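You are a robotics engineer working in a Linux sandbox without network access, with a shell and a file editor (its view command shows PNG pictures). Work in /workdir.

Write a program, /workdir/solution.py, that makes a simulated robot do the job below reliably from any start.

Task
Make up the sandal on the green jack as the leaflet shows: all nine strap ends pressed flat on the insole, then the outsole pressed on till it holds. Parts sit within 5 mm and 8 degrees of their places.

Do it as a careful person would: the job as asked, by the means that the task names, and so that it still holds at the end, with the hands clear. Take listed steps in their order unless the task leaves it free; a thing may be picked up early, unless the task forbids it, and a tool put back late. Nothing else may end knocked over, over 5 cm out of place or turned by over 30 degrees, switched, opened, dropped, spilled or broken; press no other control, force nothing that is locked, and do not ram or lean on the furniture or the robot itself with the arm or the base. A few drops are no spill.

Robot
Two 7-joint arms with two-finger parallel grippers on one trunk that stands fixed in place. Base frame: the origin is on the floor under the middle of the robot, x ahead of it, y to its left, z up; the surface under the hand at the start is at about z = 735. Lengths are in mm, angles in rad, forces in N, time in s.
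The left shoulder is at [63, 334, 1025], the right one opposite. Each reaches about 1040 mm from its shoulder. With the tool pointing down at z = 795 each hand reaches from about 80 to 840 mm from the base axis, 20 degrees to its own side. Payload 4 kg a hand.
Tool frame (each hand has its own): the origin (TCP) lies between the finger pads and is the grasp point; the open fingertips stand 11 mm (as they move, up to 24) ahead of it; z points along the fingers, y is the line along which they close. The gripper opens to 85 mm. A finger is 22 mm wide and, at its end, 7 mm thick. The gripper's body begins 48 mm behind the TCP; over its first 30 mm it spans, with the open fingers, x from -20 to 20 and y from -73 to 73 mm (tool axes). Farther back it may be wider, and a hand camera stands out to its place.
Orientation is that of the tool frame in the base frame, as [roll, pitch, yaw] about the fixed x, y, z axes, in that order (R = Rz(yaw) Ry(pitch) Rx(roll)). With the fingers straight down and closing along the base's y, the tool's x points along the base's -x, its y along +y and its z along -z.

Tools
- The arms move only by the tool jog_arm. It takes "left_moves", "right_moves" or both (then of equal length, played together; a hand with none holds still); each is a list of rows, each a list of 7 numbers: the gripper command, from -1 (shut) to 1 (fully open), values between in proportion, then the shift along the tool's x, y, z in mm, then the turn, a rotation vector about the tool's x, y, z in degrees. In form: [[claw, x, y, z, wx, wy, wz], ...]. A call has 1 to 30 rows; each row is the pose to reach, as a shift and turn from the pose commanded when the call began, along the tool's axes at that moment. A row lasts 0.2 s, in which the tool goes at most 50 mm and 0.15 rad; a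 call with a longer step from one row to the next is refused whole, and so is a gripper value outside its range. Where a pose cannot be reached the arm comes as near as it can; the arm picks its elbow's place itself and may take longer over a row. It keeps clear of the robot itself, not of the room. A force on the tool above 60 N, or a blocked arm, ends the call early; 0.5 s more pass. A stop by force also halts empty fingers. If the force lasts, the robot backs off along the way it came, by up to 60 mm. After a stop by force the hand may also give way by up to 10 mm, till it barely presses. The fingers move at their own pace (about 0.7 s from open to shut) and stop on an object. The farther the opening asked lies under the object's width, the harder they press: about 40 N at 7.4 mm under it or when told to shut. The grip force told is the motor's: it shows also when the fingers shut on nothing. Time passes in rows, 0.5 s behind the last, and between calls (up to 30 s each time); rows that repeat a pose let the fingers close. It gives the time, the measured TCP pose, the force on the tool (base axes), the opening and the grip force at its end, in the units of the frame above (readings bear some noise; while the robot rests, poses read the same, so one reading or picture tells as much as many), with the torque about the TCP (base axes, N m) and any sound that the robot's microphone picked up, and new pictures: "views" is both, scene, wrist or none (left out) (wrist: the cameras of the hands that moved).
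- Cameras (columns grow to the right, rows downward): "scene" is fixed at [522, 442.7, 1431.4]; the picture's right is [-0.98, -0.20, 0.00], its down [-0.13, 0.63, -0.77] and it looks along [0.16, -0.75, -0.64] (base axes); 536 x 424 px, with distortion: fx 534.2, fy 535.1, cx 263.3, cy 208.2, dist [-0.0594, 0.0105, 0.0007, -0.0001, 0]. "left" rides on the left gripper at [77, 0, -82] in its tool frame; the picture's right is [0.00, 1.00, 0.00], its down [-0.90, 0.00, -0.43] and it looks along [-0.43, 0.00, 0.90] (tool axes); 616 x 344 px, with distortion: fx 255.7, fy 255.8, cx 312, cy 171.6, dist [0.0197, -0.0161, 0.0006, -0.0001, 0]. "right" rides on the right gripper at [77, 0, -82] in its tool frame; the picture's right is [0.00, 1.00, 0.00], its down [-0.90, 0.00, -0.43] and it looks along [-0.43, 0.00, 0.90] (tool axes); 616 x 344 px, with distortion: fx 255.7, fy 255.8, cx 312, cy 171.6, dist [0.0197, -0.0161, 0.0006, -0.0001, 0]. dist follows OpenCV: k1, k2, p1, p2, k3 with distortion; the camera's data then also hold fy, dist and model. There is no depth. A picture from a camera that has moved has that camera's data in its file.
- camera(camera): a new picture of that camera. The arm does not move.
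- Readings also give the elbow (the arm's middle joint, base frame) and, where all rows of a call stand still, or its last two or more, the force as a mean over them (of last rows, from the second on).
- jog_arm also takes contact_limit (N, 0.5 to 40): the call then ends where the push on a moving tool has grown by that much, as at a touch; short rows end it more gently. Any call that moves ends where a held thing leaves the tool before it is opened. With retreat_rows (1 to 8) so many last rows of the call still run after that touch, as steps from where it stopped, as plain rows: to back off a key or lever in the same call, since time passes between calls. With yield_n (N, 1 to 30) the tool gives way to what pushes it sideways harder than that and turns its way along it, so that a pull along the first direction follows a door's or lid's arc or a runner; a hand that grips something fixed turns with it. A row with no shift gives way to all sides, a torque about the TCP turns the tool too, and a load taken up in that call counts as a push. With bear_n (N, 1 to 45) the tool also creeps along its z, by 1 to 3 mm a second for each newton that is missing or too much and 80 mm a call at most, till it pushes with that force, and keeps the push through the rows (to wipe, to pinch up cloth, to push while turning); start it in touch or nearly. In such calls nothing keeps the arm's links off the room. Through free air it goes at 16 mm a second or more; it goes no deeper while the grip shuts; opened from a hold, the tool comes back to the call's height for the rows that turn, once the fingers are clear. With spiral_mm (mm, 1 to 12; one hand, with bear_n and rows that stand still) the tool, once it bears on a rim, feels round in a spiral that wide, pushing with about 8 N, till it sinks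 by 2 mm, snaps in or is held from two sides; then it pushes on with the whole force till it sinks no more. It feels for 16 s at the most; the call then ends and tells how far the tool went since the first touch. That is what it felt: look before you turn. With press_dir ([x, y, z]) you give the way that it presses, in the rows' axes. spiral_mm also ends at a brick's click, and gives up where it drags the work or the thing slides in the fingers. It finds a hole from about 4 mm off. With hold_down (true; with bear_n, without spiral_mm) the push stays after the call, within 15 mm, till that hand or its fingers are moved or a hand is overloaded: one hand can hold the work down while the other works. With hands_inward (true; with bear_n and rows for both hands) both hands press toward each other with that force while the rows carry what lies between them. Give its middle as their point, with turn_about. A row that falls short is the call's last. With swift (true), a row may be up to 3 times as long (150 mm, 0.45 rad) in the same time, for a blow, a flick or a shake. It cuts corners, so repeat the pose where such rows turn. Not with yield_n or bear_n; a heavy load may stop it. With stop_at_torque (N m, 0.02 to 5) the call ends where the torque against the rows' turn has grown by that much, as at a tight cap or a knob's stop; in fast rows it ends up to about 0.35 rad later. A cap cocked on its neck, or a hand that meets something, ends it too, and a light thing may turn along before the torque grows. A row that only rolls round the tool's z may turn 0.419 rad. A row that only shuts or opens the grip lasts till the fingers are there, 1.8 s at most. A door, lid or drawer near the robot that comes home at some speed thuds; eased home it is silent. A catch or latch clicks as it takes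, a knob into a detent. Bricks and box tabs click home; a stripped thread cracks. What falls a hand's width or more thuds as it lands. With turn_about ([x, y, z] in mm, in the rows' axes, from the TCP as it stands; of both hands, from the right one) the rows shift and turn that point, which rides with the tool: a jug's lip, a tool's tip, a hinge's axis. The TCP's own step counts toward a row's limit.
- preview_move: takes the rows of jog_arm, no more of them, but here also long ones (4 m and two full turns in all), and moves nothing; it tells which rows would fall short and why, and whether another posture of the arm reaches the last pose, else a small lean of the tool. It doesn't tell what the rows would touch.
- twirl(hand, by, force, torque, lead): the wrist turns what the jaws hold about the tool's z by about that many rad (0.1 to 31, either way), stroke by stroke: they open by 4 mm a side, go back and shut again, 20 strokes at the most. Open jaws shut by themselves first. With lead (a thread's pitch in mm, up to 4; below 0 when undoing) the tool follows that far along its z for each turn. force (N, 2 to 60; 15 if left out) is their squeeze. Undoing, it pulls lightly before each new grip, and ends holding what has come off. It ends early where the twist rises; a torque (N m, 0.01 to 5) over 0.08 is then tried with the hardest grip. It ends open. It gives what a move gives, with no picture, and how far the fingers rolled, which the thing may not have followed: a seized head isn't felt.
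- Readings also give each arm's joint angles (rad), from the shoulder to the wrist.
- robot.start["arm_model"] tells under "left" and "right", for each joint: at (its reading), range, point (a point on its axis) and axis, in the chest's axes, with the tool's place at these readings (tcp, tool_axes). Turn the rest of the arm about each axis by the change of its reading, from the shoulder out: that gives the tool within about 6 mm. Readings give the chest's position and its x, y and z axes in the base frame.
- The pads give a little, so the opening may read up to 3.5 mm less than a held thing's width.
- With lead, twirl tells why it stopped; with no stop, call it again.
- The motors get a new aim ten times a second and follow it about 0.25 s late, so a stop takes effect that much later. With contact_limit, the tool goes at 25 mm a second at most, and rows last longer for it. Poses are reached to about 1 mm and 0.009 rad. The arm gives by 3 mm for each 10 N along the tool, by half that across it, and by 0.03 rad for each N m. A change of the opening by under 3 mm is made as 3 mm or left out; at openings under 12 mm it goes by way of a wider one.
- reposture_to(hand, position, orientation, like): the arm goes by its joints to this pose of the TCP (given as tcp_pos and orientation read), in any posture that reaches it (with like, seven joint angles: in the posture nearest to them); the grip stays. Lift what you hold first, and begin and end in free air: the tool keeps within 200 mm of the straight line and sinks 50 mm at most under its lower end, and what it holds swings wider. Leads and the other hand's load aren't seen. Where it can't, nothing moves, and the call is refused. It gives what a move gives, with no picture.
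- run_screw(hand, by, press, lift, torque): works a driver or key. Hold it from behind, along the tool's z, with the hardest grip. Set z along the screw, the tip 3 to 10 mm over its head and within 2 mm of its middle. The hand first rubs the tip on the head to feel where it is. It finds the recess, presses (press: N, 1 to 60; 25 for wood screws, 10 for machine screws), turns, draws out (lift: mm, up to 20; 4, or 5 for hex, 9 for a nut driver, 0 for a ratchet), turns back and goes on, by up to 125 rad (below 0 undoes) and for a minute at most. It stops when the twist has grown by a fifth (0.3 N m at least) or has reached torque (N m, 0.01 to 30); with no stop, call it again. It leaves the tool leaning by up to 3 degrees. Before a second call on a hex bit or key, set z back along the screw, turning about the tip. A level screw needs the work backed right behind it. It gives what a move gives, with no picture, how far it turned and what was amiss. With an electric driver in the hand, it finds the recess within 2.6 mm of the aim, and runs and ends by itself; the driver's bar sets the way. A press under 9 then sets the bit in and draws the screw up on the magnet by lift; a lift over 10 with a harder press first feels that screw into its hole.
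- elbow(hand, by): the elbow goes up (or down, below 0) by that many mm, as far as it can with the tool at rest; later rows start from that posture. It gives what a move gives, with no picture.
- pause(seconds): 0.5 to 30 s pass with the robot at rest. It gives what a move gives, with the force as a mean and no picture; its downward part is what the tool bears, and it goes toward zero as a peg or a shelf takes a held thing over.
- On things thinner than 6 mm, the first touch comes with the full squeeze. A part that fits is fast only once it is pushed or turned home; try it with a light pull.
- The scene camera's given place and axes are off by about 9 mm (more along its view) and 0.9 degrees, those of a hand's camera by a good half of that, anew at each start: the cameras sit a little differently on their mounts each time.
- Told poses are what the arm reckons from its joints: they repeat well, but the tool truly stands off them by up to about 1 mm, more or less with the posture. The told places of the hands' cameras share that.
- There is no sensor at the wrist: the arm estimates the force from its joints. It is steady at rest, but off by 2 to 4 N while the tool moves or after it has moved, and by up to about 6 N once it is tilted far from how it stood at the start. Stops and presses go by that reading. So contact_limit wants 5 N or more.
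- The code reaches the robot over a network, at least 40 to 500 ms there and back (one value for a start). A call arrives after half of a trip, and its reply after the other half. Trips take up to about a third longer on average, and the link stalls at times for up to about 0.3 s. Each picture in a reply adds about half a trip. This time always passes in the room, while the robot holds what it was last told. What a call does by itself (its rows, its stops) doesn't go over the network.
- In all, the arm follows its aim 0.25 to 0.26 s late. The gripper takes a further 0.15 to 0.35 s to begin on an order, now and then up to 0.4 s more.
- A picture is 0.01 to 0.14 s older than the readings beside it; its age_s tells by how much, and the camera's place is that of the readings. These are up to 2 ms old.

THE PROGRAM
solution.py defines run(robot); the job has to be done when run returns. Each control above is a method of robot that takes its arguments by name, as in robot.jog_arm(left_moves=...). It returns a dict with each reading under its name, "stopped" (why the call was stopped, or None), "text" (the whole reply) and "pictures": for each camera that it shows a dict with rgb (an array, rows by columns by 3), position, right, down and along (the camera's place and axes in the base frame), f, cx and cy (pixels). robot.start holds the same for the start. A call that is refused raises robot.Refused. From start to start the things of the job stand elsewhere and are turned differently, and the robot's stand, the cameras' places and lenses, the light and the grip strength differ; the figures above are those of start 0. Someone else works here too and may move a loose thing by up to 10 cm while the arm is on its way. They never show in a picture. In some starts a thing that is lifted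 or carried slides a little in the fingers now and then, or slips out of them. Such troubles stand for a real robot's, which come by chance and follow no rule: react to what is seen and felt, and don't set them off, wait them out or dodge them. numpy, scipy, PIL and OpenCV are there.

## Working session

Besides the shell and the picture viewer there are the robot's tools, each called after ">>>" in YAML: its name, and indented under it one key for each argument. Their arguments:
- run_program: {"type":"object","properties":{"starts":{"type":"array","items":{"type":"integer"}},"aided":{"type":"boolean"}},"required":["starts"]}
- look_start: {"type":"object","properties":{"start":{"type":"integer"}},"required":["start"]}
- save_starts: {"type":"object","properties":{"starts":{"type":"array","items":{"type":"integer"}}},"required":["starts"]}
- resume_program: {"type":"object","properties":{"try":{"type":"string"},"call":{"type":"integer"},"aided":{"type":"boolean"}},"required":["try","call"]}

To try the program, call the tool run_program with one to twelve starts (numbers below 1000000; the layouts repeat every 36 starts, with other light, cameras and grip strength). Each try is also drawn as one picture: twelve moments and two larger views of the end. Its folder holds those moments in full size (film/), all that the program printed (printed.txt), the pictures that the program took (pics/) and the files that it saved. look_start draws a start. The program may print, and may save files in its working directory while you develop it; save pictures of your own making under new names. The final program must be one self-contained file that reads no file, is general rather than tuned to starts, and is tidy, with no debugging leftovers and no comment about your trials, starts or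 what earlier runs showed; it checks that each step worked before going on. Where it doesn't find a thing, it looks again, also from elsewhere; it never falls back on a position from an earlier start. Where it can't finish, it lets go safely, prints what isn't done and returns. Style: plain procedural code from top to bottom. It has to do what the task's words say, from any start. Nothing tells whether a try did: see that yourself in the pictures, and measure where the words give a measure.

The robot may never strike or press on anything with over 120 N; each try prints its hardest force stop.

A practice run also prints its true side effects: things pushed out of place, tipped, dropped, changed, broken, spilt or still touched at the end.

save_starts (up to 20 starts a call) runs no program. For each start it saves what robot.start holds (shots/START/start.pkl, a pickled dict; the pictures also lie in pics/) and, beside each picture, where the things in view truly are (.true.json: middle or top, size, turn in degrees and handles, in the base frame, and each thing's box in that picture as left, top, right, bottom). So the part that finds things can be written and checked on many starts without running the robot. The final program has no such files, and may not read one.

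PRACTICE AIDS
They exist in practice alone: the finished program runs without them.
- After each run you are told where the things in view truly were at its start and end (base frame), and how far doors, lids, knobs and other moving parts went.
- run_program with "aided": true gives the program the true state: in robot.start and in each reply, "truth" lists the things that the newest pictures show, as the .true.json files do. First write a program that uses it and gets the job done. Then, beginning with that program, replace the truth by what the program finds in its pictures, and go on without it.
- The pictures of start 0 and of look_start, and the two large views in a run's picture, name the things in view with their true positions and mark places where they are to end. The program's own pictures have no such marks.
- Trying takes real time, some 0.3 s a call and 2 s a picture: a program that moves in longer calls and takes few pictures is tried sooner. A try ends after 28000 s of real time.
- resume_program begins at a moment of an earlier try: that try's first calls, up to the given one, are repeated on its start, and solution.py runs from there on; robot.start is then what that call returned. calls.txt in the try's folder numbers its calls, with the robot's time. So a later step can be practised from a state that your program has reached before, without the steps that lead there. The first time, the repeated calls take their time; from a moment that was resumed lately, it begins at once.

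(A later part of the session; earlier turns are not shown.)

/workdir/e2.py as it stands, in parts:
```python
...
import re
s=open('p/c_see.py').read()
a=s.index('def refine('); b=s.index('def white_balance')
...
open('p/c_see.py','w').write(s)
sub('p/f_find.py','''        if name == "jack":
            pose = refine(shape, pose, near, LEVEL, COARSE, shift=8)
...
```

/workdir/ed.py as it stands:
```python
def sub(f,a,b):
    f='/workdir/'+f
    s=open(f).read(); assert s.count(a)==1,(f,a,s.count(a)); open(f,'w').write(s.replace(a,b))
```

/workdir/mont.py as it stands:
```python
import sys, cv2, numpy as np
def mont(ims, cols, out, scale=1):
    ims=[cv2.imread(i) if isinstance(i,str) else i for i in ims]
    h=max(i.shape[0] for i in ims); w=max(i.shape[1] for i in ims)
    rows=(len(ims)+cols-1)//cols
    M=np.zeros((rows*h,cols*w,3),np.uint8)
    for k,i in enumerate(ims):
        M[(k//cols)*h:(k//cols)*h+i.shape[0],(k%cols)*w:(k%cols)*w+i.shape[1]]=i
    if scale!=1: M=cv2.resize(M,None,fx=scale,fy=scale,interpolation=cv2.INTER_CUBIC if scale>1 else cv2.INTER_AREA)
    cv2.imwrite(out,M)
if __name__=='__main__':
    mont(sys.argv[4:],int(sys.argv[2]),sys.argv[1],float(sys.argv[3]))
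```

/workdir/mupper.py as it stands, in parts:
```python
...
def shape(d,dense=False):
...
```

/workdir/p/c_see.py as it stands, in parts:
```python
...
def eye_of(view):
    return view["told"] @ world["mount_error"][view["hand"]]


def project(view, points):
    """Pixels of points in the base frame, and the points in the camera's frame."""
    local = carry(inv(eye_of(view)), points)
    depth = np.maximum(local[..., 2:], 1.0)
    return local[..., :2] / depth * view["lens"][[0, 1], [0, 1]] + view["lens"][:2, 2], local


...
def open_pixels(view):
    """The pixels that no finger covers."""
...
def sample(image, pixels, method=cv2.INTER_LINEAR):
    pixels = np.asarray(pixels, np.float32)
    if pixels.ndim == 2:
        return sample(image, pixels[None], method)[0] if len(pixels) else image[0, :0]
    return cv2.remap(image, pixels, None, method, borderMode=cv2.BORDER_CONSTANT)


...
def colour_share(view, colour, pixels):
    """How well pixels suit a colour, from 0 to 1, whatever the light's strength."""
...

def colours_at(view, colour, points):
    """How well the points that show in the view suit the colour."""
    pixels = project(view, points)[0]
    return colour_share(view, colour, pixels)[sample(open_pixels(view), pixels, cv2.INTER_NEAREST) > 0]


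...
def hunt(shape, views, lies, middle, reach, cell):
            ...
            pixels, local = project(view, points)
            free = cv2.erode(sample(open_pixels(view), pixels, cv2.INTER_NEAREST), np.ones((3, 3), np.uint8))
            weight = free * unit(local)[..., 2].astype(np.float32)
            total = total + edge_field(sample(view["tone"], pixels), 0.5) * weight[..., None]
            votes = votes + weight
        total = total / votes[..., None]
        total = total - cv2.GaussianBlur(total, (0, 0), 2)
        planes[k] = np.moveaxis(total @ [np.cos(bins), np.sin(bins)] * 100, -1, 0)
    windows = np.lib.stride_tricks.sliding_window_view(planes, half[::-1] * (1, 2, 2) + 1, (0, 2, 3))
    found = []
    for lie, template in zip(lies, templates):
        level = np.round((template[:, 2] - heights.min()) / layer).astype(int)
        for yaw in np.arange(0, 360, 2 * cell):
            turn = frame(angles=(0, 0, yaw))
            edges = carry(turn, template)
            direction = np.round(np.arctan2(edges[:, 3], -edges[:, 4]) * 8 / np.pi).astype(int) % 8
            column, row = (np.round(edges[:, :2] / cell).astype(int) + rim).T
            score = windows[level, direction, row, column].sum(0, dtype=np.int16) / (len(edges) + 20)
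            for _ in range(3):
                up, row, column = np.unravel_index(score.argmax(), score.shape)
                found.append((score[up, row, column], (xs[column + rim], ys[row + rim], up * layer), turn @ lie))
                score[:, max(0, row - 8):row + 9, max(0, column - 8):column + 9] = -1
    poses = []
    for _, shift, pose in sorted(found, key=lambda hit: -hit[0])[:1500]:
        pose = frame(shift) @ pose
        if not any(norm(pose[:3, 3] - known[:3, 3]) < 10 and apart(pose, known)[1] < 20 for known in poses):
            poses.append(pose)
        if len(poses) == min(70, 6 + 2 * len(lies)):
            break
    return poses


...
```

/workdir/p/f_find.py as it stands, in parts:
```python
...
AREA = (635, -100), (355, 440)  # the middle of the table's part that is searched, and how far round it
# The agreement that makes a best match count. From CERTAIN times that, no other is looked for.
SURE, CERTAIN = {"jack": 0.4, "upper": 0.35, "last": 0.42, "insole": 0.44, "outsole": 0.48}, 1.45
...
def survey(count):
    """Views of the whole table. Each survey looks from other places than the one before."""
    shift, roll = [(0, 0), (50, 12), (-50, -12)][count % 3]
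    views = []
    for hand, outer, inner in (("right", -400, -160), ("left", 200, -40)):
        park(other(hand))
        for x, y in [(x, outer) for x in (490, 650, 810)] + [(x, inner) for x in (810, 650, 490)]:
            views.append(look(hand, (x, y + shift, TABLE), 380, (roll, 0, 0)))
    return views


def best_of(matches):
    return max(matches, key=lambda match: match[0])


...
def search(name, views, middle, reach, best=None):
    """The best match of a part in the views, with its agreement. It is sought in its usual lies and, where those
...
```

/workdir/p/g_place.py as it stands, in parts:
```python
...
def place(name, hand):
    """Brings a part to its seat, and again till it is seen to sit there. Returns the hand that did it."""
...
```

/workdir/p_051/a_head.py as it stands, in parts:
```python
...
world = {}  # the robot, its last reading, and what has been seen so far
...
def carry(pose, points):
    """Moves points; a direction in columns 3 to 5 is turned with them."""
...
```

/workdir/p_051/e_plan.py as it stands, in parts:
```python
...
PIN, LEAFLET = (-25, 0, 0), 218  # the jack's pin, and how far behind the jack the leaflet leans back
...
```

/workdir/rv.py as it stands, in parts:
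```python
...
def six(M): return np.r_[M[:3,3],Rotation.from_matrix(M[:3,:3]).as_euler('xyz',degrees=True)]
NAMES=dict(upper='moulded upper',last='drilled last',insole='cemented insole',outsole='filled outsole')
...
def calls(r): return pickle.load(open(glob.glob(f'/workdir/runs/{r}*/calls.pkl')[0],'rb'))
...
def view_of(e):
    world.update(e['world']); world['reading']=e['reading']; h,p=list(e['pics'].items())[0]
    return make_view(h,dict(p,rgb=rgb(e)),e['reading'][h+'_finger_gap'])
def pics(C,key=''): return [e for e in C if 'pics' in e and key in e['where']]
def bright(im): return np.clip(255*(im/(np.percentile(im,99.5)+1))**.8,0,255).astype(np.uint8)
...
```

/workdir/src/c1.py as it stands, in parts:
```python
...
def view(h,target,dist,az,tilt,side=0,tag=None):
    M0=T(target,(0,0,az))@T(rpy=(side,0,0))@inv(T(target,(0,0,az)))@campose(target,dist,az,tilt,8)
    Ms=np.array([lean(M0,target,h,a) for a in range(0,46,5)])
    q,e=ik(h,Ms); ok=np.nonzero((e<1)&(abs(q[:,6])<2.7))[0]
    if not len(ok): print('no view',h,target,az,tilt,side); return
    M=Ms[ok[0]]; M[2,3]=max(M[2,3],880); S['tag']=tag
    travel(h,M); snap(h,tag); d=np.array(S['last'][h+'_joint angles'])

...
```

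```bash
cd /workdir && grep -vE "search|presser|fold " runs/053_start3055/log.txt | awk '$1>=560' | sed -E 's/\[0\.[0-9], 0.*//' | awk '{$1=$1};1' | cut -c1-170 | grep -E "measure (outsole|insole)|PLACED|HOLDS|press_out|slid" | head -90; cat t_hold.py | head -40; sed -n 1,40p p/b_shapes.py
```

```text
566 1078s measure outsole 0.77 rel [-285.2 1.6 8.1 -177.8 -1. -86.5] err [ 0.2 -0. 1.1 -177.8 -1. -0.4] tilt 180
595 1132s measure outsole 0.26 rel [-286.1 2.6 66.7 -2. 58.2 -97.7] err [ 30.1 3.2 59.7 -2. 58.2 -11.6] tilt 0
595 1132s measure outsole 0.92 rel [-291.8 32.2 7.2 1.3 -0.1 -86.4] err [ 0.2 -0.5 0.2 1.3 -0.1 -0.2] tilt 0
602 1151s measure outsole 0.92 rel [-291.4 32.8 7. 0.1 -0.9 -86.4] err [ 0.4 0.4 -0. 0.1 -0.9 -0.2] tilt 0
633 1196s measure outsole 0.86 rel [ 5.1 -2.3 126.7 -2. 0.4 -0.4] err [ 0. -1. -0.3 -2. 0.4 -0.2] tilt 1
633 1196s PLACED outsole u[ 6.3 -1.2 84.4 0.7] l[ 4.9 1.7 81. 0.8] i[ 4.1 -1.3 115. 0.8] o[ 5.1 -1.3 127. -0.2] [0.2, None, None, 0.2, 0.2, 0.2, 0.2, -0.1, 0.2]
636 1200s bond/press_outsole/touch right stop: row 9 (right hand): the force on the tool changed by as much as was a sound: None F [-0.4, 2.2, 1.7] at [625.7, -207.4, 895
637 1202s bond/press_outsole right stop: sound: None F [-0.7, 0.4, 47.8] at [624.3, -207.5, 894.9] gap 0.0
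644 1219s measure outsole 0.86 rel [ 4.7 -2.3 126.8 -2. 0.4 -0.8] err [ 0.6 -1. -0.2 -2. 0.4 -0.6] tilt 1
657 1244s HOLDS False u[ 5.8 -1.3 84.4 0.3] l[ 5. 0.7 81. -0.2] i[ 4.1 -1.3 115. -0.2] o[ 4.1 -1.3 126. -0.2]
663 1252s measure outsole 0.87 rel [ 4.8 -2.3 126.1 -1.3 -0.3 -0.7] err [ 0.6 -0.9 0.1 -1.3 -0.3 -0.5] tilt 0
694 1299s measure outsole 0.91 rel [-248. 12. 7.5 -0.8 -0.3 3.7] err [ 0.3 -1. 0.5 -0.8 -0.3 -0.1] tilt 0
706 1317s measure insole 0.68 rel [ 4.7 -2.8 114.9 -1.1 0.1 0.1] err [ 0.6 -1.5 -0.1 -1.1 0.1 0.3] tilt 0
713 1328s slid
721 1339s measure insole 0.68 rel [ 5.3 -2.3 114.7 -1. -0.4 0.3] err [ 0.2 -1. -0.3 -1. -0.4 -0.6] tilt 0
721 1339s PLACED insole u[ 5.9 -1.3 84.4 0.3] l[ 5. 0.7 81. -0.2] i[ 5.1 -1.3 115. 0.8]
727 1348s measure insole 0.66 rel [ 5.5 -2.3 115.1 -1. -0.3 0.3] err [ 0.4 -1.1 0.1 -1. -0.3 -0.5] tilt 0
733 1359s measure outsole 0.92 rel [-248.3 11.9 7.4 -0.7 -0.3 3.7] err [ 0.1 -1. 0.4 -0.7 -0.3 -0.1] tilt 0
763 1400s measure outsole 0.86 rel [ 5.5 -2. 126.7 -1.9 0.4 0.2] err [ 0.4 -0.7 -0.3 -1.9 0.4 0.3] tilt 1
763 1400s PLACED outsole u[ 5.9 -1.3 84.4 0.3] l[ 5. 0.7 81. -0.2] i[ 5.1 -1.3 115. 0.8] o[ 5.1 -1.3 127. -0.2]
768 1406s bond/press_outsole/touch right stop: row 8 (right hand): the force on the tool changed by as much as was a sound: None F [-0.2, 1.0, 1.7] at [624.9, -207.1, 895
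769 1408s bond/press_outsole right stop: sound: None F [-2.5, 2.8, 47.4] at [624.0, -207.3, 894.9] gap 0.0
776 1424s measure outsole 0.87 rel [ 5.8 -2.1 126.7 -2. 0.4 -0.6] err [ 0.7 -0.8 -0.3 -2. 0.4 -0.4] tilt 1
791 1452s HOLDS False u[ 6.3 -0.6 84.4 -0.5] l[ 5. 0.7 81. -0.2] i[ 6.1 -1.2 115. 0.8] o[ 6.1 -1.2 127. -0.2]
797 1460s measure outsole 0.86 rel [ 6.1 -2.3 126.7 -2. 0.3 -0.6] err [ 0. -1.1 -0.3 -2. 0.3 -0.4] tilt 1
829 1509s measure outsole 0.91 rel [-247.6 11.6 7.5 -0.8 -0.2 3.9] err [ 0.7 -0.4 0.5 -0.8 -0.2 0.1] tilt 0
841 1527s measure insole 0.68 rel [ 6.1 -3.1 114.9 -1.3 -0.3 0.4] err [-0.1 -1.9 -0.1 -1.3 -0.3 -0.4] tilt 0
851 1541s slid
859 1553s measure insole 0.69 rel [ 6.5 -3.1 114.9 -1.1 -0. -0. ] err [ 0.4 -1.9 -0.1 -1.1 -0. 0.2] tilt 0
867 1564s slid
875 1576s measure insole 0.65 rel [ 5.7 -1.9 114.8 -1.3 0.1 1. ] err [ 0.6 -1.7 -0.2 -1.3 0.1 0.1] tilt 0
875 1576s PLACED insole u[ 7.1 -0.8 84.4 1.5] l[ 4.9 1.7 81. 1.8] i[ 5. -0.3 115. 0.8]
881 1585s measure insole 0.67 rel [ 5.7 -2. 114.7 -1.4 0.2 0.9] err [ 0.7 -1.7 -0.3 -1.4 0.2 0.1] tilt 0
887 1596s measure outsole 0.91 rel [-247.6 11.4 7.5 -0.6 -0.2 3.9] err [ 0.7 -0.6 0.5 -0.6 -0.2 0.1] tilt 0
914 1634s measure outsole 0.86 rel [ 4.8 -2. 126.2 -1.3 -0.2 0.3] err [-0.3 -1.7 0.2 -1.3 -0.2 -0.5] tilt 0
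940 1668s measure outsole 0.86 rel [ 5.6 -2. 126.2 -1.3 -0.2 0.8] err [ 0.4 -0.8 0.2 -1.3 -0.2 -0. ] tilt 0
971 1707s measure outsole 0.86 rel [ 5.5 -1.8 126.8 -2. 0.4 0.7] err [ 0.4 -1.6 -0.2 -2. 0.4 -0.1] tilt 1
999 1742s measure outsole 0.86 rel [ 5.5 -1.8 126.8 -1.9 0.4 0.6] err [ 0.5 -1.5 -0.2 -1.9 0.4 -0.2] tilt 1
999 1742s PLACED outsole u[ 6.2 -0.5 84.4 1.8] l[ 4.9 1.7 81. 1.8] i[ 5. -0.3 115. 1.8] o[ 5. -0.3 127. 0.8]
1002 1746s bond/press_outsole/touch right stop: row 8 (right hand): the force on the tool changed by as much as was a sound: None F [-2.2, 0.5, 1.1] at [625.4, -206.6, 89
1003 1748s bond/press_outsole right stop: sound: None F [-0.4, 1.9, 46.0] at [624.4, -206.6, 894.8] gap 0.0
1010 1765s measure outsole 0.86 rel [ 5.6 -1.7 126.8 -1.9 0.5 0.2] err [ 0.5 -1.5 -0.2 -1.9 0.5 0.3] tilt 1
1025 1792s HOLDS False u[ 6.8 -0.9 84.4 0.7] l[ 4.9 1.7 81. 0.8] i[ 5.1 -1.3 115. 1.8] o[ 6.1 -1.2 127. -0.2]
1031 1801s measure outsole 0.86 rel [ 5.8 -2.8 126.9 -2.1 0.4 0. ] err [-0.3 -1.6 -0.1 -2.1 0.4 0.2] tilt 1
1065 1851s measure outsole 0.92 rel [-248. 11.8 7.5 -0.7 -0.2 3.8] err [ 0.3 -1.2 0.5 -0.7 -0.2 -0. ] tilt 0
1077 1868s measure insole 0.69 rel [ 5.5 -3.6 114.7 -1.6 -0.4 2.4] err [ 0.3 -1.3 -0.3 -1.6 -0.4 -0.4] tilt 0
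1087 1882s slid
1095 1894s measure insole 0.65 rel [ 5.7 -1.9 115.2 -1.4 -0.2 1.2] err [ 0.7 -1.6 0.2 -1.4 -0.2 0.4] tilt 0
1105 1908s slid
1113 1920s measure insole 0.67 rel [ 5.7 -0.5 114.6 -0.8 -0.3 0.6] err [ 0.7 -1.3 -0.4 -0.8 -0.3 -0.2] tilt 0
1113 1920s PLACED insole u[ 6.9 -0.2 84.4 0.6] l[ 5.9 1.8 81. 0.8] i[ 5. 0.7 115. 0.8]
1119 1929s measure insole 0.66 rel [ 5.7 -0.5 114.8 -1. -0.3 0.6] err [ 0.7 -1.3 -0.2 -1. -0.3 -0.2] tilt 0
1125 1941s measure outsole 0.92 rel [-248.1 11.8 7.6 -0.6 -0.1 3.8] err [ 0.2 -1.2 0.6 -0.6 -0.1 -0.1] tilt 0
1156 1982s measure outsole 0.87 rel [ 4.8 -0.8 126.1 -1.3 -0.3 0.6] err [-0.2 -1.6 0.1 -1.3 -0.3 -0.2] tilt 0
1181 2015s measure outsole 0.86 rel [ 4.7 -1.1 126.9 -1.9 0.4 0.7] err [-0.4 -0.9 -0.1 -1.9 0.4 -0.1] tilt 1
1210 2052s measure outsole 0.85 rel [ 5.6 -1.5 126.2 -1.3 -0.2 0.4] err [ 0.5 -1.3 0.2 -1.3 -0.2 -0.4] tilt 0
1237 2086s measure outsole 0.86 rel [ 5.2 -1.6 126.1 -1.2 -0.2 0.3] err [ 0.1 -1.3 0.1 -1.2 -0.2 -0.5] tilt 0
1266 2123s measure outsole 0.85 rel [ 4.2 -0.9 126.2 -1.2 -0.1 2. ] err [ 0.2 -1.6 0.2 -1.2 -0.1 0.1] tilt 0
1295 2160s measure outsole 0.86 rel [ 5.6 -1.5 126.1 -1.2 -0.2 0.7] err [-0.5 -1.3 0.1 -1.2 -0.2 -0.1] tilt 0
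1321 2193s measure outsole 0.86 rel [ 5.4 -1.5 124.9 -1.3 -0.1 0.3] err [ 0.3 -1.3 -0.1 -1.3 -0.1 -0.5] tilt 0
1351 2231s measure outsole 0.86 rel [ 5.1 -0.7 124.8 -1.2 -0.2 1. ] err [ 0.1 -1.5 -0.2 -1.2 -0.2 0.2] tilt 0
1351 2231s PLACED outsole u[ 7.1 -1.2 84.4 1.8] l[ 5.9 1.8 81. 1.8] i[ 2.1 -0.5 115. 1.8] o[ 5. 0.7 125. 0.8]
1356 2237s bond/press_outsole/touch right stop: row 8 (right hand): the force on the tool changed by as much as was a sound: None F [-1.6, 2.0, 0.1] at [624.2, -206.8, 89
1357 2239s bond/press_outsole right stop: sound: None F [-3.8, 1.4, 47.7] at [623.6, -207.0, 893.3] gap 0.0
1364 2256s measure outsole 0.86 rel [ 5.3 -0.8 124.9 -1.4 -0.2 1. ] err [ 0.3 -1.6 -0.1 -1.4 -0.2 0.2] tilt 0
1377 2281s HOLDS False u[ 7. -0.9 84.4 1.5] l[ 5.9 1.8 81. 1.8] i[ 2.1 -0.5 115. 1.8] o[ 5. 0.7 125. 0.8]
1383 2290s measure outsole 0.86 rel [ 5.4 -0.8 124.9 -1.2 -0.2 1. ] err [ 0.4 -1.5 -0.1 -1.2 -0.2 0.2] tilt 0
1415 2340s measure outsole 0.92 rel [-248. 12.3 7.6 -0.9 -0.2 3.9] err [ 0.3 -0.7 0.6 -0.9 -0.2 0.1] tilt 0
1427 2357s measure insole 0.51 rel [ 3.2 -2.8 117.1 1.2 -0.9 3. ] err [ 1. -1.4 2.1 1.2 -0.9 0.2] tilt 0
1427 2357s measure insole 0.18 rel [ -15.8 -19.4 12.7 -170.3 8.8 -3.4] err [ -18.8 -17. -102.3 -170.3 8.8 -6.2] tilt 0
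1427 2357s measure insole 0.22 rel [-87.5 94.4 85.9 41.3 39.9 150. ] err [-84.8 100.2 -29.1 41.3 39.9 147.2] tilt 0
1438 2386s slid
1446 2398s measure insole 0.66 rel [ 6. -2.5 115. -0.9 -0.2 1.7] err [ 0.8 -1.2 -0. -0.9 -0.2 -0.1] tilt 0
1456 2411s slid
1464 2422s measure insole 0.62 rel [ 5.4 -1. 115.5 0.1 -0.4 1. ] err [ 0.4 -1.7 0.5 0.1 -0.4 0.2] tilt 0
1464 2422s measure insole 0.01 rel [-17.7 -16.3 7.8 163.7 13.1 -5.3] err [ -22.9 -16.7 -107.2 163.7 13.1 -6.1] tilt 0
1464 2422s PLACED insole u[ 7.4 -0.1 84.4 0.4] l[ 5.9 1.8 81. 0.8] i[ 5. 0.7 115. 0.8]
1470 2432s measure insole 0.64 rel [ 5.6 -0.9 115.5 -0.1 -0.5 0.9] err [ 0.6 -1.7 0.5 -0.1 -0.5 0.1] tilt 0
1476 2444s measure outsole 0.91 rel [-248. 12.4 7.5 -0.5 -0.3 3.9] err [ 0.3 -0.5 0.5 -0.5 -0.3 0.1] tilt 0
1503 2482s measure outsole 0.86 rel [ 4.9 -0.6 126.1 -1.4 -0.3 0.4] err [-0.1 -1.3 0.1 -1.4 -0.3 -0.4] tilt 0
1503 2482s PLACED outsole u[ 7.3 -0.2 84.4 0.5] l[ 5.9 1.8 81. 0.8] i[ 5. 0.7 115. 0.8] o[ 5. 0.7 126. 0.8]
1506 2485s bond/press_outsole/touch right stop: row 6 (right hand): the force on the tool changed by as much as was a sound: None F [-1.6, 2.6, 2.3] at [623.6, -206.2, 89
1507 2487s bond/press_outsole right stop: sound: None F [-2.2, 2.2, 47.6] at [623.0, -206.6, 893.4] gap 0.0
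1514 2504s measure outsole 0.87 rel [ 5.1 -0.9 125. -1.3 -0.3 0.4] err [ 0.1 -1.6 -0. -1.3 -0.3 -0.4] tilt 0
1529 2531s HOLDS True u[ 7.8 0.3 84.6 0.7] l[ 5.8 2.8 81. 0.8] i[ 6. 0.8 115. 0.8] o[ 6. 0.8 125. 0.8]
import glob,re,numpy as np,sys
def nums(s): return [float(x) for x in re.findall(r'-?\d+\.?\d*',s)]
rows=[]
for f in sorted(glob.glob('runs/03[3-9]_*/log.txt')+glob.glob('runs/0[4-9]*/log.txt')):
    P=None
    for l in open(f):
        if 'PLACED outsole' in l and 'o[' in l and 'u[' in l and 'i[' in l: P=l
        if 'HOLDS' in l and P:
            u,o,i=[nums(re.search(k+r'\[(.*?)\]',P).group(1)) for k in 'uoi']
            st=P[P.rindex('[')+1:P.rindex(']')].split(', ')
            d=o[1]+np.radians(o[3])*-25-(u[1]+np.radians(u[3])*-26+1.35)
            rows.append((d,f[5:18],o[2],o[0]-u[0],st[7:],l.split()[3],o[0]-i[0],o[1]-i[1],o[3]-u[3],[k+1 for k,s in enumerate(st) if s!='None' and float(s)<.1])); P=None
rows.sort()
for r in rows:
    if r[5]=='False' or r[9] or r[2]>126.8: print('%.1f %s z %.1f dx %.1f %s %s  o-i %.1f %.1f yaw %.1f %s'%r)
print(len(rows),' '.join('%.1f'%r[0] for r in rows if r[5]=='True' and not r[9]))
print('o-i ok',' '.join('%.1f/%.1f'%x for x in sorted((r[6],r[7]) for r in rows if r[5]=='True')))
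# ------------------------------------------------------------------------------ shapes
# A shape has edges (point and tangent), a skin (mesh lines with normals, for the outlines of
# round parts), a voxel grid of its material with the distances to it, some points of its
# hull, and spots that show its colour. A sole's underside has edges and a colour of its own.

ROOM = 15  # distances are told up to this
NO_SKIN = np.zeros((0, 2, 6))

JACK_BOXES = [
    (-88.4, 88.4, -43.7, 43.7, 0, 14), (-71.8, 16.3, -28.5, 28.5, 14, 49.8),
    (-44.4, -2.9, -29, -23.2, 49.8, 56.7), (-44.4, -2.9, 23.2, 29, 49.8, 56.7),
    (-68.5, -61, -17.8, 17.8, 49.8, 56.7), (41.3, 54.7, -11.6, 11.6, 14, 73.1),
    (30.3, 41.9, -42.7, -36.3, 14, 105.4), (30.3, 41.9, 36.3, 42.7, 14, 105.4)]
JACK_BOLT = [80.2, 35.9, 17.7, 5.0]
HAND_BOXES = [(-20, 20, -42, 42, -98, -48), (-12, 12, -70, 70, -90, -55), (-56, -20, -15, 15, -118, -79),
              (38, 102, -16, 16, -120, -76), (38, 86, -48, 48, -170, -140)]
FINGER_LINES = [
    [(-10.5, 42.6, -22), (-10.5, 42.6, 4)], [(-6, 42.5, 11.5), (6, 42.5, 11.5)],
    [(11, 44.2, -24), (11, 44.2, 8)], [(11, 49.3, -24), (11, 49.3, -8)], [(11, 43.5, 8.6), (11, 48, 8.6)]]
PAD_TINT = (1.045, 1.0, 0.92)  # of the finger pads over a wooden top

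# An outline is its heel x, its toe x, and values of y round it from the toe on.
SOLE = [-71.3, 71.7, 7.2, 14.9, 20.7, 24.7, 27.3, 29.0, 29.3, 26.2, 20.6, 18.2, 20.2, 21.4, 19.9, 16.9, 12.6, 6.8,
        -0.3, -7.5, -13.2, -17.4, -20.5, -22.5, -23.2, -23.6, -25.8, -28.9, -29.6, -26.0, -19.9, -13.4, -7.1, -0.5]
LAST_LEVELS = [-31.5, -14, 0, 12, 24, 31.5]
LAST_CONE = [
    [-56.4, 3.8, -1.4, 6.4, 9.8, 11.6, 11.7, 11.3, 9.7, 5.6, -1.5, -8.3, -11.5, -12.8, -12.9, -12.6, -11.9, -8.9],
    [-63.7, 13.5, -0.1, 11.4, 16.2, 18.2, 18.8, 17.9, 14.5, 9.2, -0.4, -10.5, -16.4, -19.2, -20.0, -20.6, -18.3, -12.1],
    [-69.2, 36.6, 0.9, 14.5, 20.9, 22.5, 21.9, 22.3, 19.3, 12.4, -0.2, -13.3, -20.5, -24.0, -25.0, -25.2, -21.8, -13.6],
    [-72.2, 65.7, 6.8, 19.9, 26.0, 26.9, 17.7, 17.6, 19.9, 12.3, -0.6, -13.1, -20.9, -22.9, -26.0, -29.3, -21.9, -7.8]]
LAST_INSETS = [-0.5, 2.2]
INSOLE_RIM = [0.3, 12.0]
OUTSOLE_LEVELS = [-7, -6.9, -3, 0, 3, 5.5, 6.9, 7]
OUTSOLE_INSETS = [10, 5, -1, -3.5, -3.9, -2.9, -1, 5]
FILLER = [(-63.5, -16.5), (-36, -16.5), (-36, -7.7), (42, -7.7), (42, 6.5), (-36, 6.5), (-36, 15), (-63.5, 15)]

CUP_LEVELS = [-33.9, -22.4, -11.0]
CUP_RINGS = [
    [[5.2, 1.3], [1.6, 10.5], [-10.3, 17.1], [-26.9, 18.6], [-44.0, 16.3], [-56.2, 11.2],
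     [-60.1, 1.6], [-56.4, -7.6], [-44.4, -13.5], [-27.4, -14.4], [-10.3, -13.5], [1.6, -7.7]],
```

```bash
cd /workdir && cat rv.py; cat t_last.py | head -60; grep -E "search|TUMBLE|measure last" runs/053_start3049/log.txt | awk '{$1=$1};1' | cut -c1-170 | head -60
```

```text
import glob,pickle,time,sys,os
for f in sorted(glob.glob('/workdir/p/[a-h]_*.py')): exec(compile(open(f).read(),f,'exec'))
from mont import mont
np.set_printoptions(precision=1,suppress=True,linewidth=190)
def six(M): return np.r_[M[:3,3],Rotation.from_matrix(M[:3,:3]).as_euler('xyz',degrees=True)]
NAMES=dict(upper='moulded upper',last='drilled last',insole='cemented insole',outsole='filled outsole')
ORD='first second third fourth fifth sixth seventh eighth ninth'.split()
def shapes(): world['shapes']=dict(jack=jack_shape(),upper=upper_shape(),last=last_shape(),insole=insole_shape(),outsole=outsole_shape())
def true_pose(T,n):
    if NAMES[n] not in T: return None
    t=T[NAMES[n]]; M=frame(t['centre'],(0,0,t['yaw']))
    if n=='upper':
        A=[(0,0,0)];B=[t['centre']]
        for o,s in zip(ORD,STRAPS):
            if o+' strap end' in T: A.append((s[0],s[1],34.5)); B.append(T[o+' strap end']['pivot'])
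        if len(A)>3:
            A,B=np.array(A),np.array(B); M[:3,:3]=Rotation.align_vectors(B-B.mean(0),A-A.mean(0))[0].as_matrix(); M[:3,3]=B.mean(0)-M[:3,:3]@A.mean(0)
    return M
def calls(r): return pickle.load(open(glob.glob(f'/workdir/runs/{r}*/calls.pkl')[0],'rb'))
def rgb(e): return cv2.imdecode(list(e['pics'].values())[0]['rgb'],1)
def view_of(e):
    world.update(e['world']); world['reading']=e['reading']; h,p=list(e['pics'].items())[0]
    return make_view(h,dict(p,rgb=rgb(e)),e['reading'][h+'_finger_gap'])
def pics(C,key=''): return [e for e in C if 'pics' in e and key in e['where']]
def bright(im): return np.clip(255*(im/(np.percentile(im,99.5)+1))**.8,0,255).astype(np.uint8)
def plain(E,cols=3,scale=.7,out='v/a.png'):
    ims=[]
    for e in E:
        im=bright(rgb(e)[:,:,::-1]).copy(); cv2.putText(im,f"{e['n']} {e['where'][-28:]}",(5,22),0,.7,(0,0,255),2); ims.append(im)
    mont(ims,cols,out,scale)
def draw(view,things,C,half,out=450,lab='',others=(),dots=True):
    uv,l=project(view,np.array(C,float)); r=half*256/l[2]; s=out/(2*r); M=np.array([[s,0,out/2-s*uv[0]],[0,s,out/2-s*uv[1]]])
    im=cv2.warpAffine(view['tone'][:,:,::-1].copy(),M,(out,out),flags=cv2.INTER_CUBIC); im=(np.maximum(im,0)/12)**2-4; im=bright(np.maximum(im,0))
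    if dots: fr=cv2.warpAffine(open_pixels(view),M,(out,out)); im[fr==0,0]=120
    for sh,P in things if dots else ():
        for u in edge_pixels(view,carry(P,edges_seen(sh,P,eye_of(view)[:3,3],others)))[1]*s+M[:,2]:
            if abs(u).max()<3000: cv2.circle(im,(int(u[0]*16),int(u[1]*16)),13,(255,0,255),-1,cv2.LINE_AA,4)
    cv2.putText(im,str(lab),(5,22),0,.7,(0,0,255),2); return im
def rd(e,h):
    r=e['reply']; return r.get(h+'_tcp_pos'),r.get(h+'_force'),r.get(h+'_finger_gap'),r.get(h+'_grasp_force'),(r['stopped'] or '')[:70]
shapes(); world['gains']=dict.fromkeys(HANDS,np.ones(3))
exec(open("rv.py").read())
for r,ns in (("1014",(111,287)),("1021",(111,143,175,184,381)),("1019",(174,)),("1016",(207,))):
    A=calls("040_start"+r); P=pics(A,'close_views')
    for n in ns:
        E=[e for e in P if e['n']<=n][-3:]; V=[view_of(e) for e in E]; t=E[-1]['truth'].get(NAMES['last']); g=world['poses']['last']
        t0=time.time(); s0,f=search('last',V,g[:2,3],(130,130),2,lies_of('last')+[frame((0,0,g[2,3]))])
        s,p=measure('last',f,V); out=f"{r}/{n} {t['centre']} y{t['yaw']} t{t['tilt']} | {s0:.2f} {s:.2f} {six(p).round()} {time.time()-t0:.0f}s"
        V=[view_of(e) for e in pics(A,'survey') if n<e['n']<n+32]
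        if len(V)==12:
            t0=time.time(); s,p=search('last',V,*AREA,3,lies_of('last')); out+=f" | {s:.2f} {six(p).round()} {time.time()-t0:.0f}s"
        print(' '.join(out.split()),flush=True)
48 100s search upper 0.58 [ 547.4 72. 769.3 -0.3 0.5 -173.1] err [-0.5 -0.2 -0.1 -0.2 0.5 -0. ] tilt 0
48 100s measure last 0.76 rel [ -42.4 -121.9 51.7 1.2 0.6 15.7] err [-0. 1. 0.7 1.2 0.6 0.3] tilt 0
48 100s search last 0.76 [ 549.7 -284.1 786.7 1.2 0.6 14.3] err [-0. 1. 0.7 1.2 0.6 0.3] tilt 0
48 100s search insole 0.93 [ 733.1 -307.3 748.4 -0.4 -0.2 -90.3] err [-0.7 0.1 -0.6 -0.4 -0.2 0.7] tilt 0
48 100s search outsole 0.93 [738.3 -10.9 743. 0.2 0.3 81.2] err [ 1.2 -0.1 1. 0.2 0.3 0.2] tilt 0
55 143s search upper 0.59 [ 547.3 72.5 769.5 -0.5 0.2 -173.2] err [-0.5 -0.7 0. -0.4 0.2 -0.2] tilt 0
66 161s TUMBLE upper u 0.00 [ 547.1 71.3 875.6 -12.6 9.4 -173.8]
81 189s search upper 0.53 [ 518.5 87.8 762.8 64.7 8.2 -137.3] err [-0.6 -0.7 0.8 -1.8 0.3 -0. ] tilt 67
109 239s search upper 0.59 [ 602.8 -164.8 819.6 0.3 0.3 -1.2] err [0.1 0.3 0.2 0.3 0.4 0.4] tilt 0
116 255s measure last 0.69 rel [ -42.1 -122.4 51.8 0.1 -0.1 15.2] err [ 0.1 0.3 0.8 0.1 -0.1 -0.2] tilt 0
116 255s search last 0.69 [ 550. -284.6 786.8 0.1 -0.1 13.8] err [ 0.1 0.3 0.8 0.1 -0.1 -0.2] tilt 0
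127 270s TUMBLE last u 0.72 [ 586.7 -197.6 921.5 -3.2 14.5 2.7]
141 295s measure last 0.14 rel [ -9.6 -25.2 51.6 0.7 0.3 14.7] err [-189.5 26.3 28.6 0.7 0.3 109.3] tilt 65
141 295s measure last 0.40 rel [ -47.8 -153.5 32.3 -76.1 -4.6 84.2] err [-58.6 -1.6 9.3 -76.1 -4.6 178.7] tilt 65
141 295s measure last 0.42 rel [ -47.1 -155.3 36.5 -75.8 -9.8 83. ] err [-56.9 -0.7 13.5 -75.8 -9.8 177.6] tilt 65
141 295s search last 0.42 [ 544.2 -317.4 771.5 -75.8 -9.8 81.6] err [-56.9 -0.7 13.5 -75.8 -9.8 177.6] tilt 65
166 357s measure last 0.51 rel [ 282.4 -316.2 36.4 -74.8 10.7 -177.1] err [ 77.2 340.5 13.4 -74.8 10.7 -82.5] tilt 65
166 357s search last 0.51 [ 869.6 -486.4 771.4 -74.8 10.7 -178.5] err [ 77.2 340.5 13.4 -74.8 10.7 -82.5] tilt 65
174 382s measure last 0.15 rel [ 282.5 -315.4 41.8 -73.9 9.6 -176.3] err [ 76.4 340.6 18.8 -73.9 9.6 -81.7] tilt 65
174 382s measure last 0.42 rel [ 361.4 -369.6 46.8 61.5 -15.7 98.4] err [ 124.1 423.5 23.8 61.5 -15.7 -167. ] tilt 65
174 382s measure last 0.47 rel [ 395.4 -444.1 141.3 82.2 23.6 -69.7] err [195.7 463.3 118.3 82.2 23.6 24.9] tilt 65
174 382s search last 0.47 [ 979.3 -617.1 876.3 82.2 23.6 -71.1] err [195.7 463.3 118.3 82.2 23.6 24.9] tilt 65
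180 414s measure last 0.17 rel [ 390.5 -443.9 150.7 85.1 18.1 -72.7] err [195.9 458.5 127.7 85.1 18.1 21.9] tilt 65
180 414s measure last 0.55 rel [ 331.7 -326.9 26.8 -88.2 -3. 179.7] err [ 84. 390.5 3.8 -88.2 -3. -85.7] tilt 65
180 414s search last 0.55 [ 918.6 -498.3 761.8 -88.2 -3. 178.3] err [ 84. 390.5 3.8 -88.2 -3. -85.7] tilt 65
186 426s measure last 0.20 rel [ 338.4 -325.3 16.2 -81.8 -1.4 179.7] err [ 81.8 397.1 -6.8 -81.8 -1.4 -85.7] tilt 65
186 426s measure last 0.52 rel [ 379.7 -374.7 38.6 -61.4 -13.5 -113.5] err [127.8 442.2 15.6 -61.4 -13.5 -18.9] tilt 65
186 426s search last 0.52 [ 965.4 -547.3 773.6 -61.4 -13.5 -114.9] err [127.8 442.2 15.6 -61.4 -13.5 -18.9] tilt 65
192 438s measure last 0.11 rel [ 386.1 -376.4 16.6 -71.1 -17.9 -110.7] err [129. 448.7 -6.4 -71.1 -17.9 -16.2] tilt 65
192 438s measure last 0.48 rel [ 381.7 -416.6 29.4 -65.1 11.4 -84.9] err [169.5 447.6 6.4 -65.1 11.4 9.7] tilt 65
192 438s measure last 0.77 rel [ 411.1 -483.4 128.2 76.7 42.1 -74.1] err [233.7 482.1 105.2 76.7 42.1 20.5] tilt 65
192 438s search last 0.77 [ 994.1 -656.8 863.2 76.7 42.1 -75.5] err [233.7 482.1 105.2 76.7 42.1 20.5] tilt 65
```

```bash
cd /workdir && export OMP_NUM_THREADS=1 OPENBLAS_NUM_THREADS=1 && cp -r p p_053 && python - <<'E'
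from ed import sub
sub('p/c_see.py','''def colours_at(view, colour, points):
    """How well the points that show in the view suit the colour."""
    pixels = project(view, points)[0]
    return colour_share(view, colour, pixels)[sample(open_pixels(view), pixels, cv2.INTER_NEAREST) > 0]
''','''def shows(view, points):
    return sample(open_pixels(view), project(view, points)[0], cv2.INTER_NEAREST) > 0


def colours_at(view, colour, points):
    """How well the points that show in the view suit the colour."""
    return colour_share(view, colour, project(view, points)[0])[shows(view, points)]
''')
sub('p/c_see.py','''    poses = []
    for _, shift, pose in sorted(found, key=lambda hit: -hit[0])[:1500]:
''','''    poses = []
    for _, shift, pose in sorted(found, key=lambda hit: -hit[0])[:1500]:
''')
sub('p/c_see.py','''    windows = np.lib''','''    witnessed = (sum(shows(view, points) for view in views) > 1)[rim:-rim, rim:-rim]
    windows = np.lib''')
sub('p/c_see.py','''score = windows[level, direction, row, column].sum(0, dtype=np.int16) / (len(edges) + 20)''','''score = windows[level, direction, row, column].sum(0, dtype=np.int16) * witnessed / (len(edges) + 20)''')
E
cat > t_last2.py <<'E'
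exec(open("rv.py").read())
A=calls("053_start3049"); E=[e for e in pics(A,'survey') if 141<e['n']<=166]; V=[view_of(e) for e in E]
t=[e['truth'][NAMES['last']] for e in E if NAMES['last'] in e['truth']][-1]; print(len(V),t)
_h=hunt
def hunt(shape,views,lies,middle,reach,cell):
    R=_h(shape,views,lies,middle,reach,cell)
    d=[norm(P[:3,3]-t['centre']) for P in R]; print(len(R),'near',[(k,six(R[k]).round()) for k in np.argsort(d)[:3]], 'beyond',sum(carry(inv(world['poses']['jack']),P[:3,3])[0]>LEAFLET for P in R))
    print(np.array([P[:2,3] for P in R]).round().astype(int).tolist())
    return R
t0=time.time(); s,p=search('last',V,*AREA); print(s,six(p),time.time()-t0)
E
python t_last2.py
```

```text
12 {'name': 'drilled last', 'centre': [539.0, -374.0, 758.0], 'size': [145.0, 60.0, 63.0], 'yaw': -96.0, 'tilt': 65, 'foot_top_z': [712.0, 805.0]}
70 near [(np.int64(49), array([ 572., -466.,  775.,  -95.,   14.,  180.])), (np.int64(1), array([ 560., -472.,  769.,  -95.,  -16., -162.])), (np.int64(61), array([ 611., -469.,  769.,   76.,  -16.,   -6.]))] beyond 30
[[794, -331], [560, -472], [389, 134], [794, -322], [848, -271], [860, -352], [848, -271], [794, -334], [383, 143], [860, 134], [860, 320], [776, -316], [794, 164], [572, 230], [323, 119], [857, 107], [794, -325], [794, -340], [860, 158], [872, -316], [806, -301], [863, -346], [857, 107], [794, -304], [779, -292], [863, 338], [857, 326], [860, 305], [860, -346], [782, -247], [284, 20], [851, 104], [572, 296], [821, -376], [860, 134], [572, 308], [857, 134], [740, -22], [794, 194], [887, -349], [794, 134], [872, -298], [803, -289], [320, 260], [827, -292], [794, -343], [320, 113], [317, 149], [887, -85], [572, -466], [845, -331], [797, -307], [794, -337], [641, -466], [734, -496], [860, 185], [866, -355], [860, 203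], [797, -307], [548, -532], [794, 209], [611, -469], [797, -55], [860, -376], [866, -325], [821, -385], [800, -325], [833, -358], [734, -496], [800, -340]]
70 near [(np.int64(67), array([ 707., -352.,  903.,  -60.,  -24.,  -16.])), (np.int64(25), array([ 611., -164.,  854., -165.,   12., -152.])), (np.int64(33), array([619., -96., 817.,  90., -36.,   8.]))] beyond 1
[[787, 4], [795, 168], [791, 16], [783, -20], [787, -8], [403, 156], [791, 132], [791, 132], [427, 152], [403, 144], [791, 112], [791, 132], [795, 176], [399, 156], [795, 176], [795, 172], [399, 144], [407, 148], [795, 168], [791, 180], [791, 100], [795, 112], [431, 104], [787, -32], [791, 172], [611, -164], [795, 172], [791, 100], [435, 104], [419, 156], [791, 96], [415, 152], [435, 116], [619, -96], [787, -272], [403, 160], [787, -24], [711, 336], [791, 108], [787, -52], [423, 112], [787, 24], [427, 152], [787, -32], [651, -28], [855, -232], [791, 172], [791, 144], [415, 148], [611, -24], [787, 104], [787, 180], [791, 104], [791, 120], [783, -28], [435, 100], [427, 88], [647, -64], [791, 104], [495, -20], [783, -16], [399, 144], [423, 152], [795, 112], [791, 180], [787, 180], [787, -28], [707, -352], [803, 156], [435, 40]]
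0.3983482229803833 [790.3 172.7 918.4 -86.9  45.4 -88.8] 169.74954652786255
```

```bash
cd /workdir && export OMP_NUM_THREADS=1 OPENBLAS_NUM_THREADS=1 && cat > t_news.py <<'E'
exec(open("rv.py").read())
def news(view, old):
    rows, columns = np.indices(view["tone"].shape[:2])
    rays = np.dstack([columns, rows, np.ones(rows.shape)]) @ inv(view["lens"]).T
    before = sample(old["tone"], project(old, carry(eye_of(view), 380 * rays))[0], cv2.INTER_CUBIC)
    change = norm(cv2.GaussianBlur(view["tone"] - before, (0, 0), 2), axis=2) * before.all(2)
    share = cv2.GaussianBlur(np.float32(change > 4 + 2 * np.median(change)), (0, 0), 4)[..., None] * 4
    share = np.minimum(share,1)
    return dict(view, tone=share * view["tone"] + (1 - share) * cv2.GaussianBlur(view["tone"], (0, 0), 8), change=change)
if __name__=='__main__':
  for d in sorted(glob.glob('runs/05[23]_start*')+glob.glob('runs/04[6-9]_start*')):
    if not os.path.exists(d+'/calls.pkl'): continue
    A=calls(d[5:]); E=pics(A,'survey')
    S=[E[k:k+12] for k in range(0,len(E),12)]
    pos=lambda s:np.array(list(s[1]['pics'].values())[0]['position'])
    print(d,[(s[-1]['n'],int(norm(pos(s)-pos(S[0])))) for s in S if len(s)==12],flush=True)
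E
python t_news.py
```

```text
runs/047_start3025 [(28, 0)]
runs/047_start3027 [(28, 0), (143, 0)]
runs/047_start3029 [(29, 0), (146, 1)]
runs/047_start3031 [(28, 0), (160, 1)]
runs/047_start3033 [(28, 0), (148, 1)]
runs/047_start3034 [(28, 0), (145, 1)]
runs/048_start3026 [(28, 0), (101, 0)]
runs/048_start3027 [(28, 0), (98, 1)]
runs/048_start3029 [(29, 0), (98, 1)]
runs/048_start3031 [(28, 0), (98, 1)]
runs/049_start3024 [(28, 0), (108, 30), (140, 1), (172, 30), (205, 30)]
runs/049_start3026 [(28, 0), (101, 29), (226, 31), (258, 30), (290, 1), (322, 30), (354, 30)]
runs/049_start3027 [(28, 0), (103, 30), (136, 30), (168, 1)]
runs/049_start3028 [(28, 0), (105, 30), (145, 31), (202, 30), (234, 28), (266, 1), (298, 30), (330, 29)]
runs/049_start3029 [(29, 0), (106, 30), (139, 28), (171, 0), (204, 30), (236, 28)]
runs/049_start3031 [(28, 0), (231, 29), (263, 31), (296, 1), (328, 30), (360, 30)]
runs/052_start3048 [(28, 0), (103, 30), (135, 30), (167, 1), (199, 30), (232, 30)]
runs/052_start3049 [(28, 0), (250, 28), (282, 31), (315, 1), (347, 28), (380, 30)]
runs/052_start3050 [(28, 0), (101, 28), (133, 31), (165, 0), (197, 28), (229, 30)]
runs/052_start3051 [(28, 0)]
runs/052_start3052 [(28, 0), (103, 30), (136, 28), (168, 0), (200, 31), (232, 31)]
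runs/052_start3053 [(28, 0)]
runs/052_start3054 [(28, 0), (101, 30), (133, 31), (165, 1), (198, 29), (230, 29)]
runs/052_start3055 [(28, 0), (103, 32), (136, 28), (168, 1), (200, 30), (232, 28)]
runs/053_start3048 [(28, 0), (103, 30)]
runs/053_start3049 [(29, 0), (166, 30)]
runs/053_start3050 [(28, 0)]
runs/053_start3051 [(28, 0)]
runs/053_start3054 [(28, 0), (102, 29)]
runs/053_start3055 [(28, 0)]
```

```bash
cd /workdir && export OMP_NUM_THREADS=1 OPENBLAS_NUM_THREADS=1 && cat > t_news2.py <<'E'
__name__='x'; exec(open("t_news.py").read())
ims=[]
for r,n in (('052_start3049',315),('049_start3031',296)):
    A=calls(r); E=pics(A,'survey'); O=[view_of(e) for e in E[:12]]; N=[e for e in E if e['n']<=n][-12:]; V=[view_of(e) for e in N]
    for k,(v,o) in enumerate(zip(V,O)):
        w=news(v,o); print(k,np.median(w['change']).round(1),end='; ')
        if k in (0,1,4,5,7,10): ims.append(bright(np.maximum((w['tone'][:,:,::-1]/12)**2-4,0)))
mont(ims,3,'v/a.png',.75)
E
python t_news2.py
```

```text
0 11.1; 1 2.3; 2 14.1; 3 4.2; 4 8.1; 5 3.7; 6 4.2; 7 3.3; 8 10.0; 9 8.6; 10 11.3; 11 16.3; 0 3.4; 1 2.2; 2 11.0; 3 23.5; 4 2.7; 5 17.7; 6 1.6; 7 6.0; 8 6.1; 9 5.6; 10 7.7; 11 7.7; 
```

View /workdir/v/a.png

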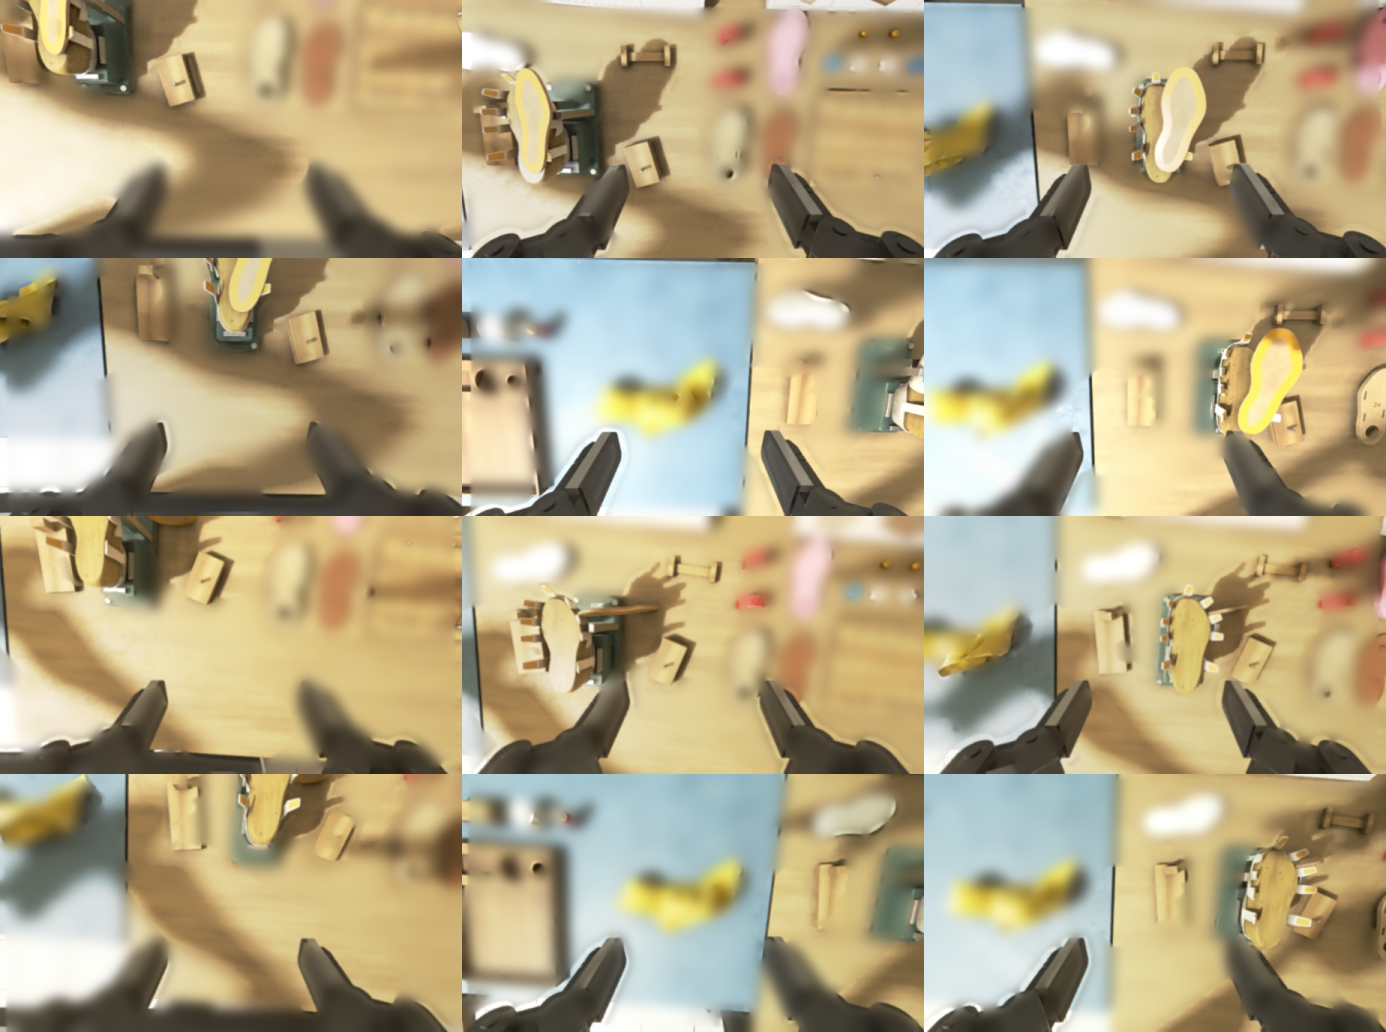

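```bash
cd /workdir && export OMP_NUM_THREADS=1 OPENBLAS_NUM_THREADS=1 && python - <<'E'
from ed import sub
sub('p/f_find.py','''def best_of(matches):''','''def news(view, old):
    """The view with all blurred that looks as it did in an older view from the same place."""
    rows, columns = np.indices(view["tone"].shape[:2])
    points = carry(eye_of(view), OVERVIEW * np.dstack([columns, rows, np.ones(rows.shape)]) @ inv(view["lens"]).T)
    before = sample(old["tone"], project(old, points)[0], cv2.INTER_CUBIC)
    before *= np.median(view["tone"] / np.maximum(before, 1), (0, 1))
    change = norm(cv2.GaussianBlur(view["tone"] - np.minimum(before, 193), (0, 0), 2), axis=2)
    share = np.minimum(4 * cv2.GaussianBlur(np.float32(change > 6), (0, 0), 4), 1)[..., None]
    return dict(view, tone=share * view["tone"] + (1 - share) * cv2.GaussianBlur(view["tone"], (0, 0), 8))


def best_of(matches):''')
sub('p/f_find.py','TABLE), 380, (roll','TABLE), OVERVIEW, (roll')
sub('p/f_find.py','''# The agreement that makes''','''OVERVIEW = 380  # from how far it is viewed
# The agreement that makes''')
E
cat > t_news2.py <<'E'
exec(open("rv.py").read())
pos=lambda s:np.array(list(s[1]['pics'].values())[0]['position'])
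for d in sorted(glob.glob('runs/0[34]?_start*')):
    if not os.path.exists(d+'/calls.pkl') or 'TUMBLE last' not in open(d+'/log.txt').read(): continue
    A=calls(d[5:]); E=pics(A,'survey'); S=[E[k:k+12] for k in range(0,len(E),12)]
    out=[]
    for s in S[1:]:
        T=[e['truth'][NAMES['last']] for e in s if NAMES['last'] in e['truth']]
        if len(s)==12 and T: out.append((s[-1]['n'],int(norm(pos(s)-pos(S[0]))),T[-1]['centre'],T[-1]['tilt']))
    print(d,out,flush=True)
E
python t_news2.py
```

```text
(no output)
```

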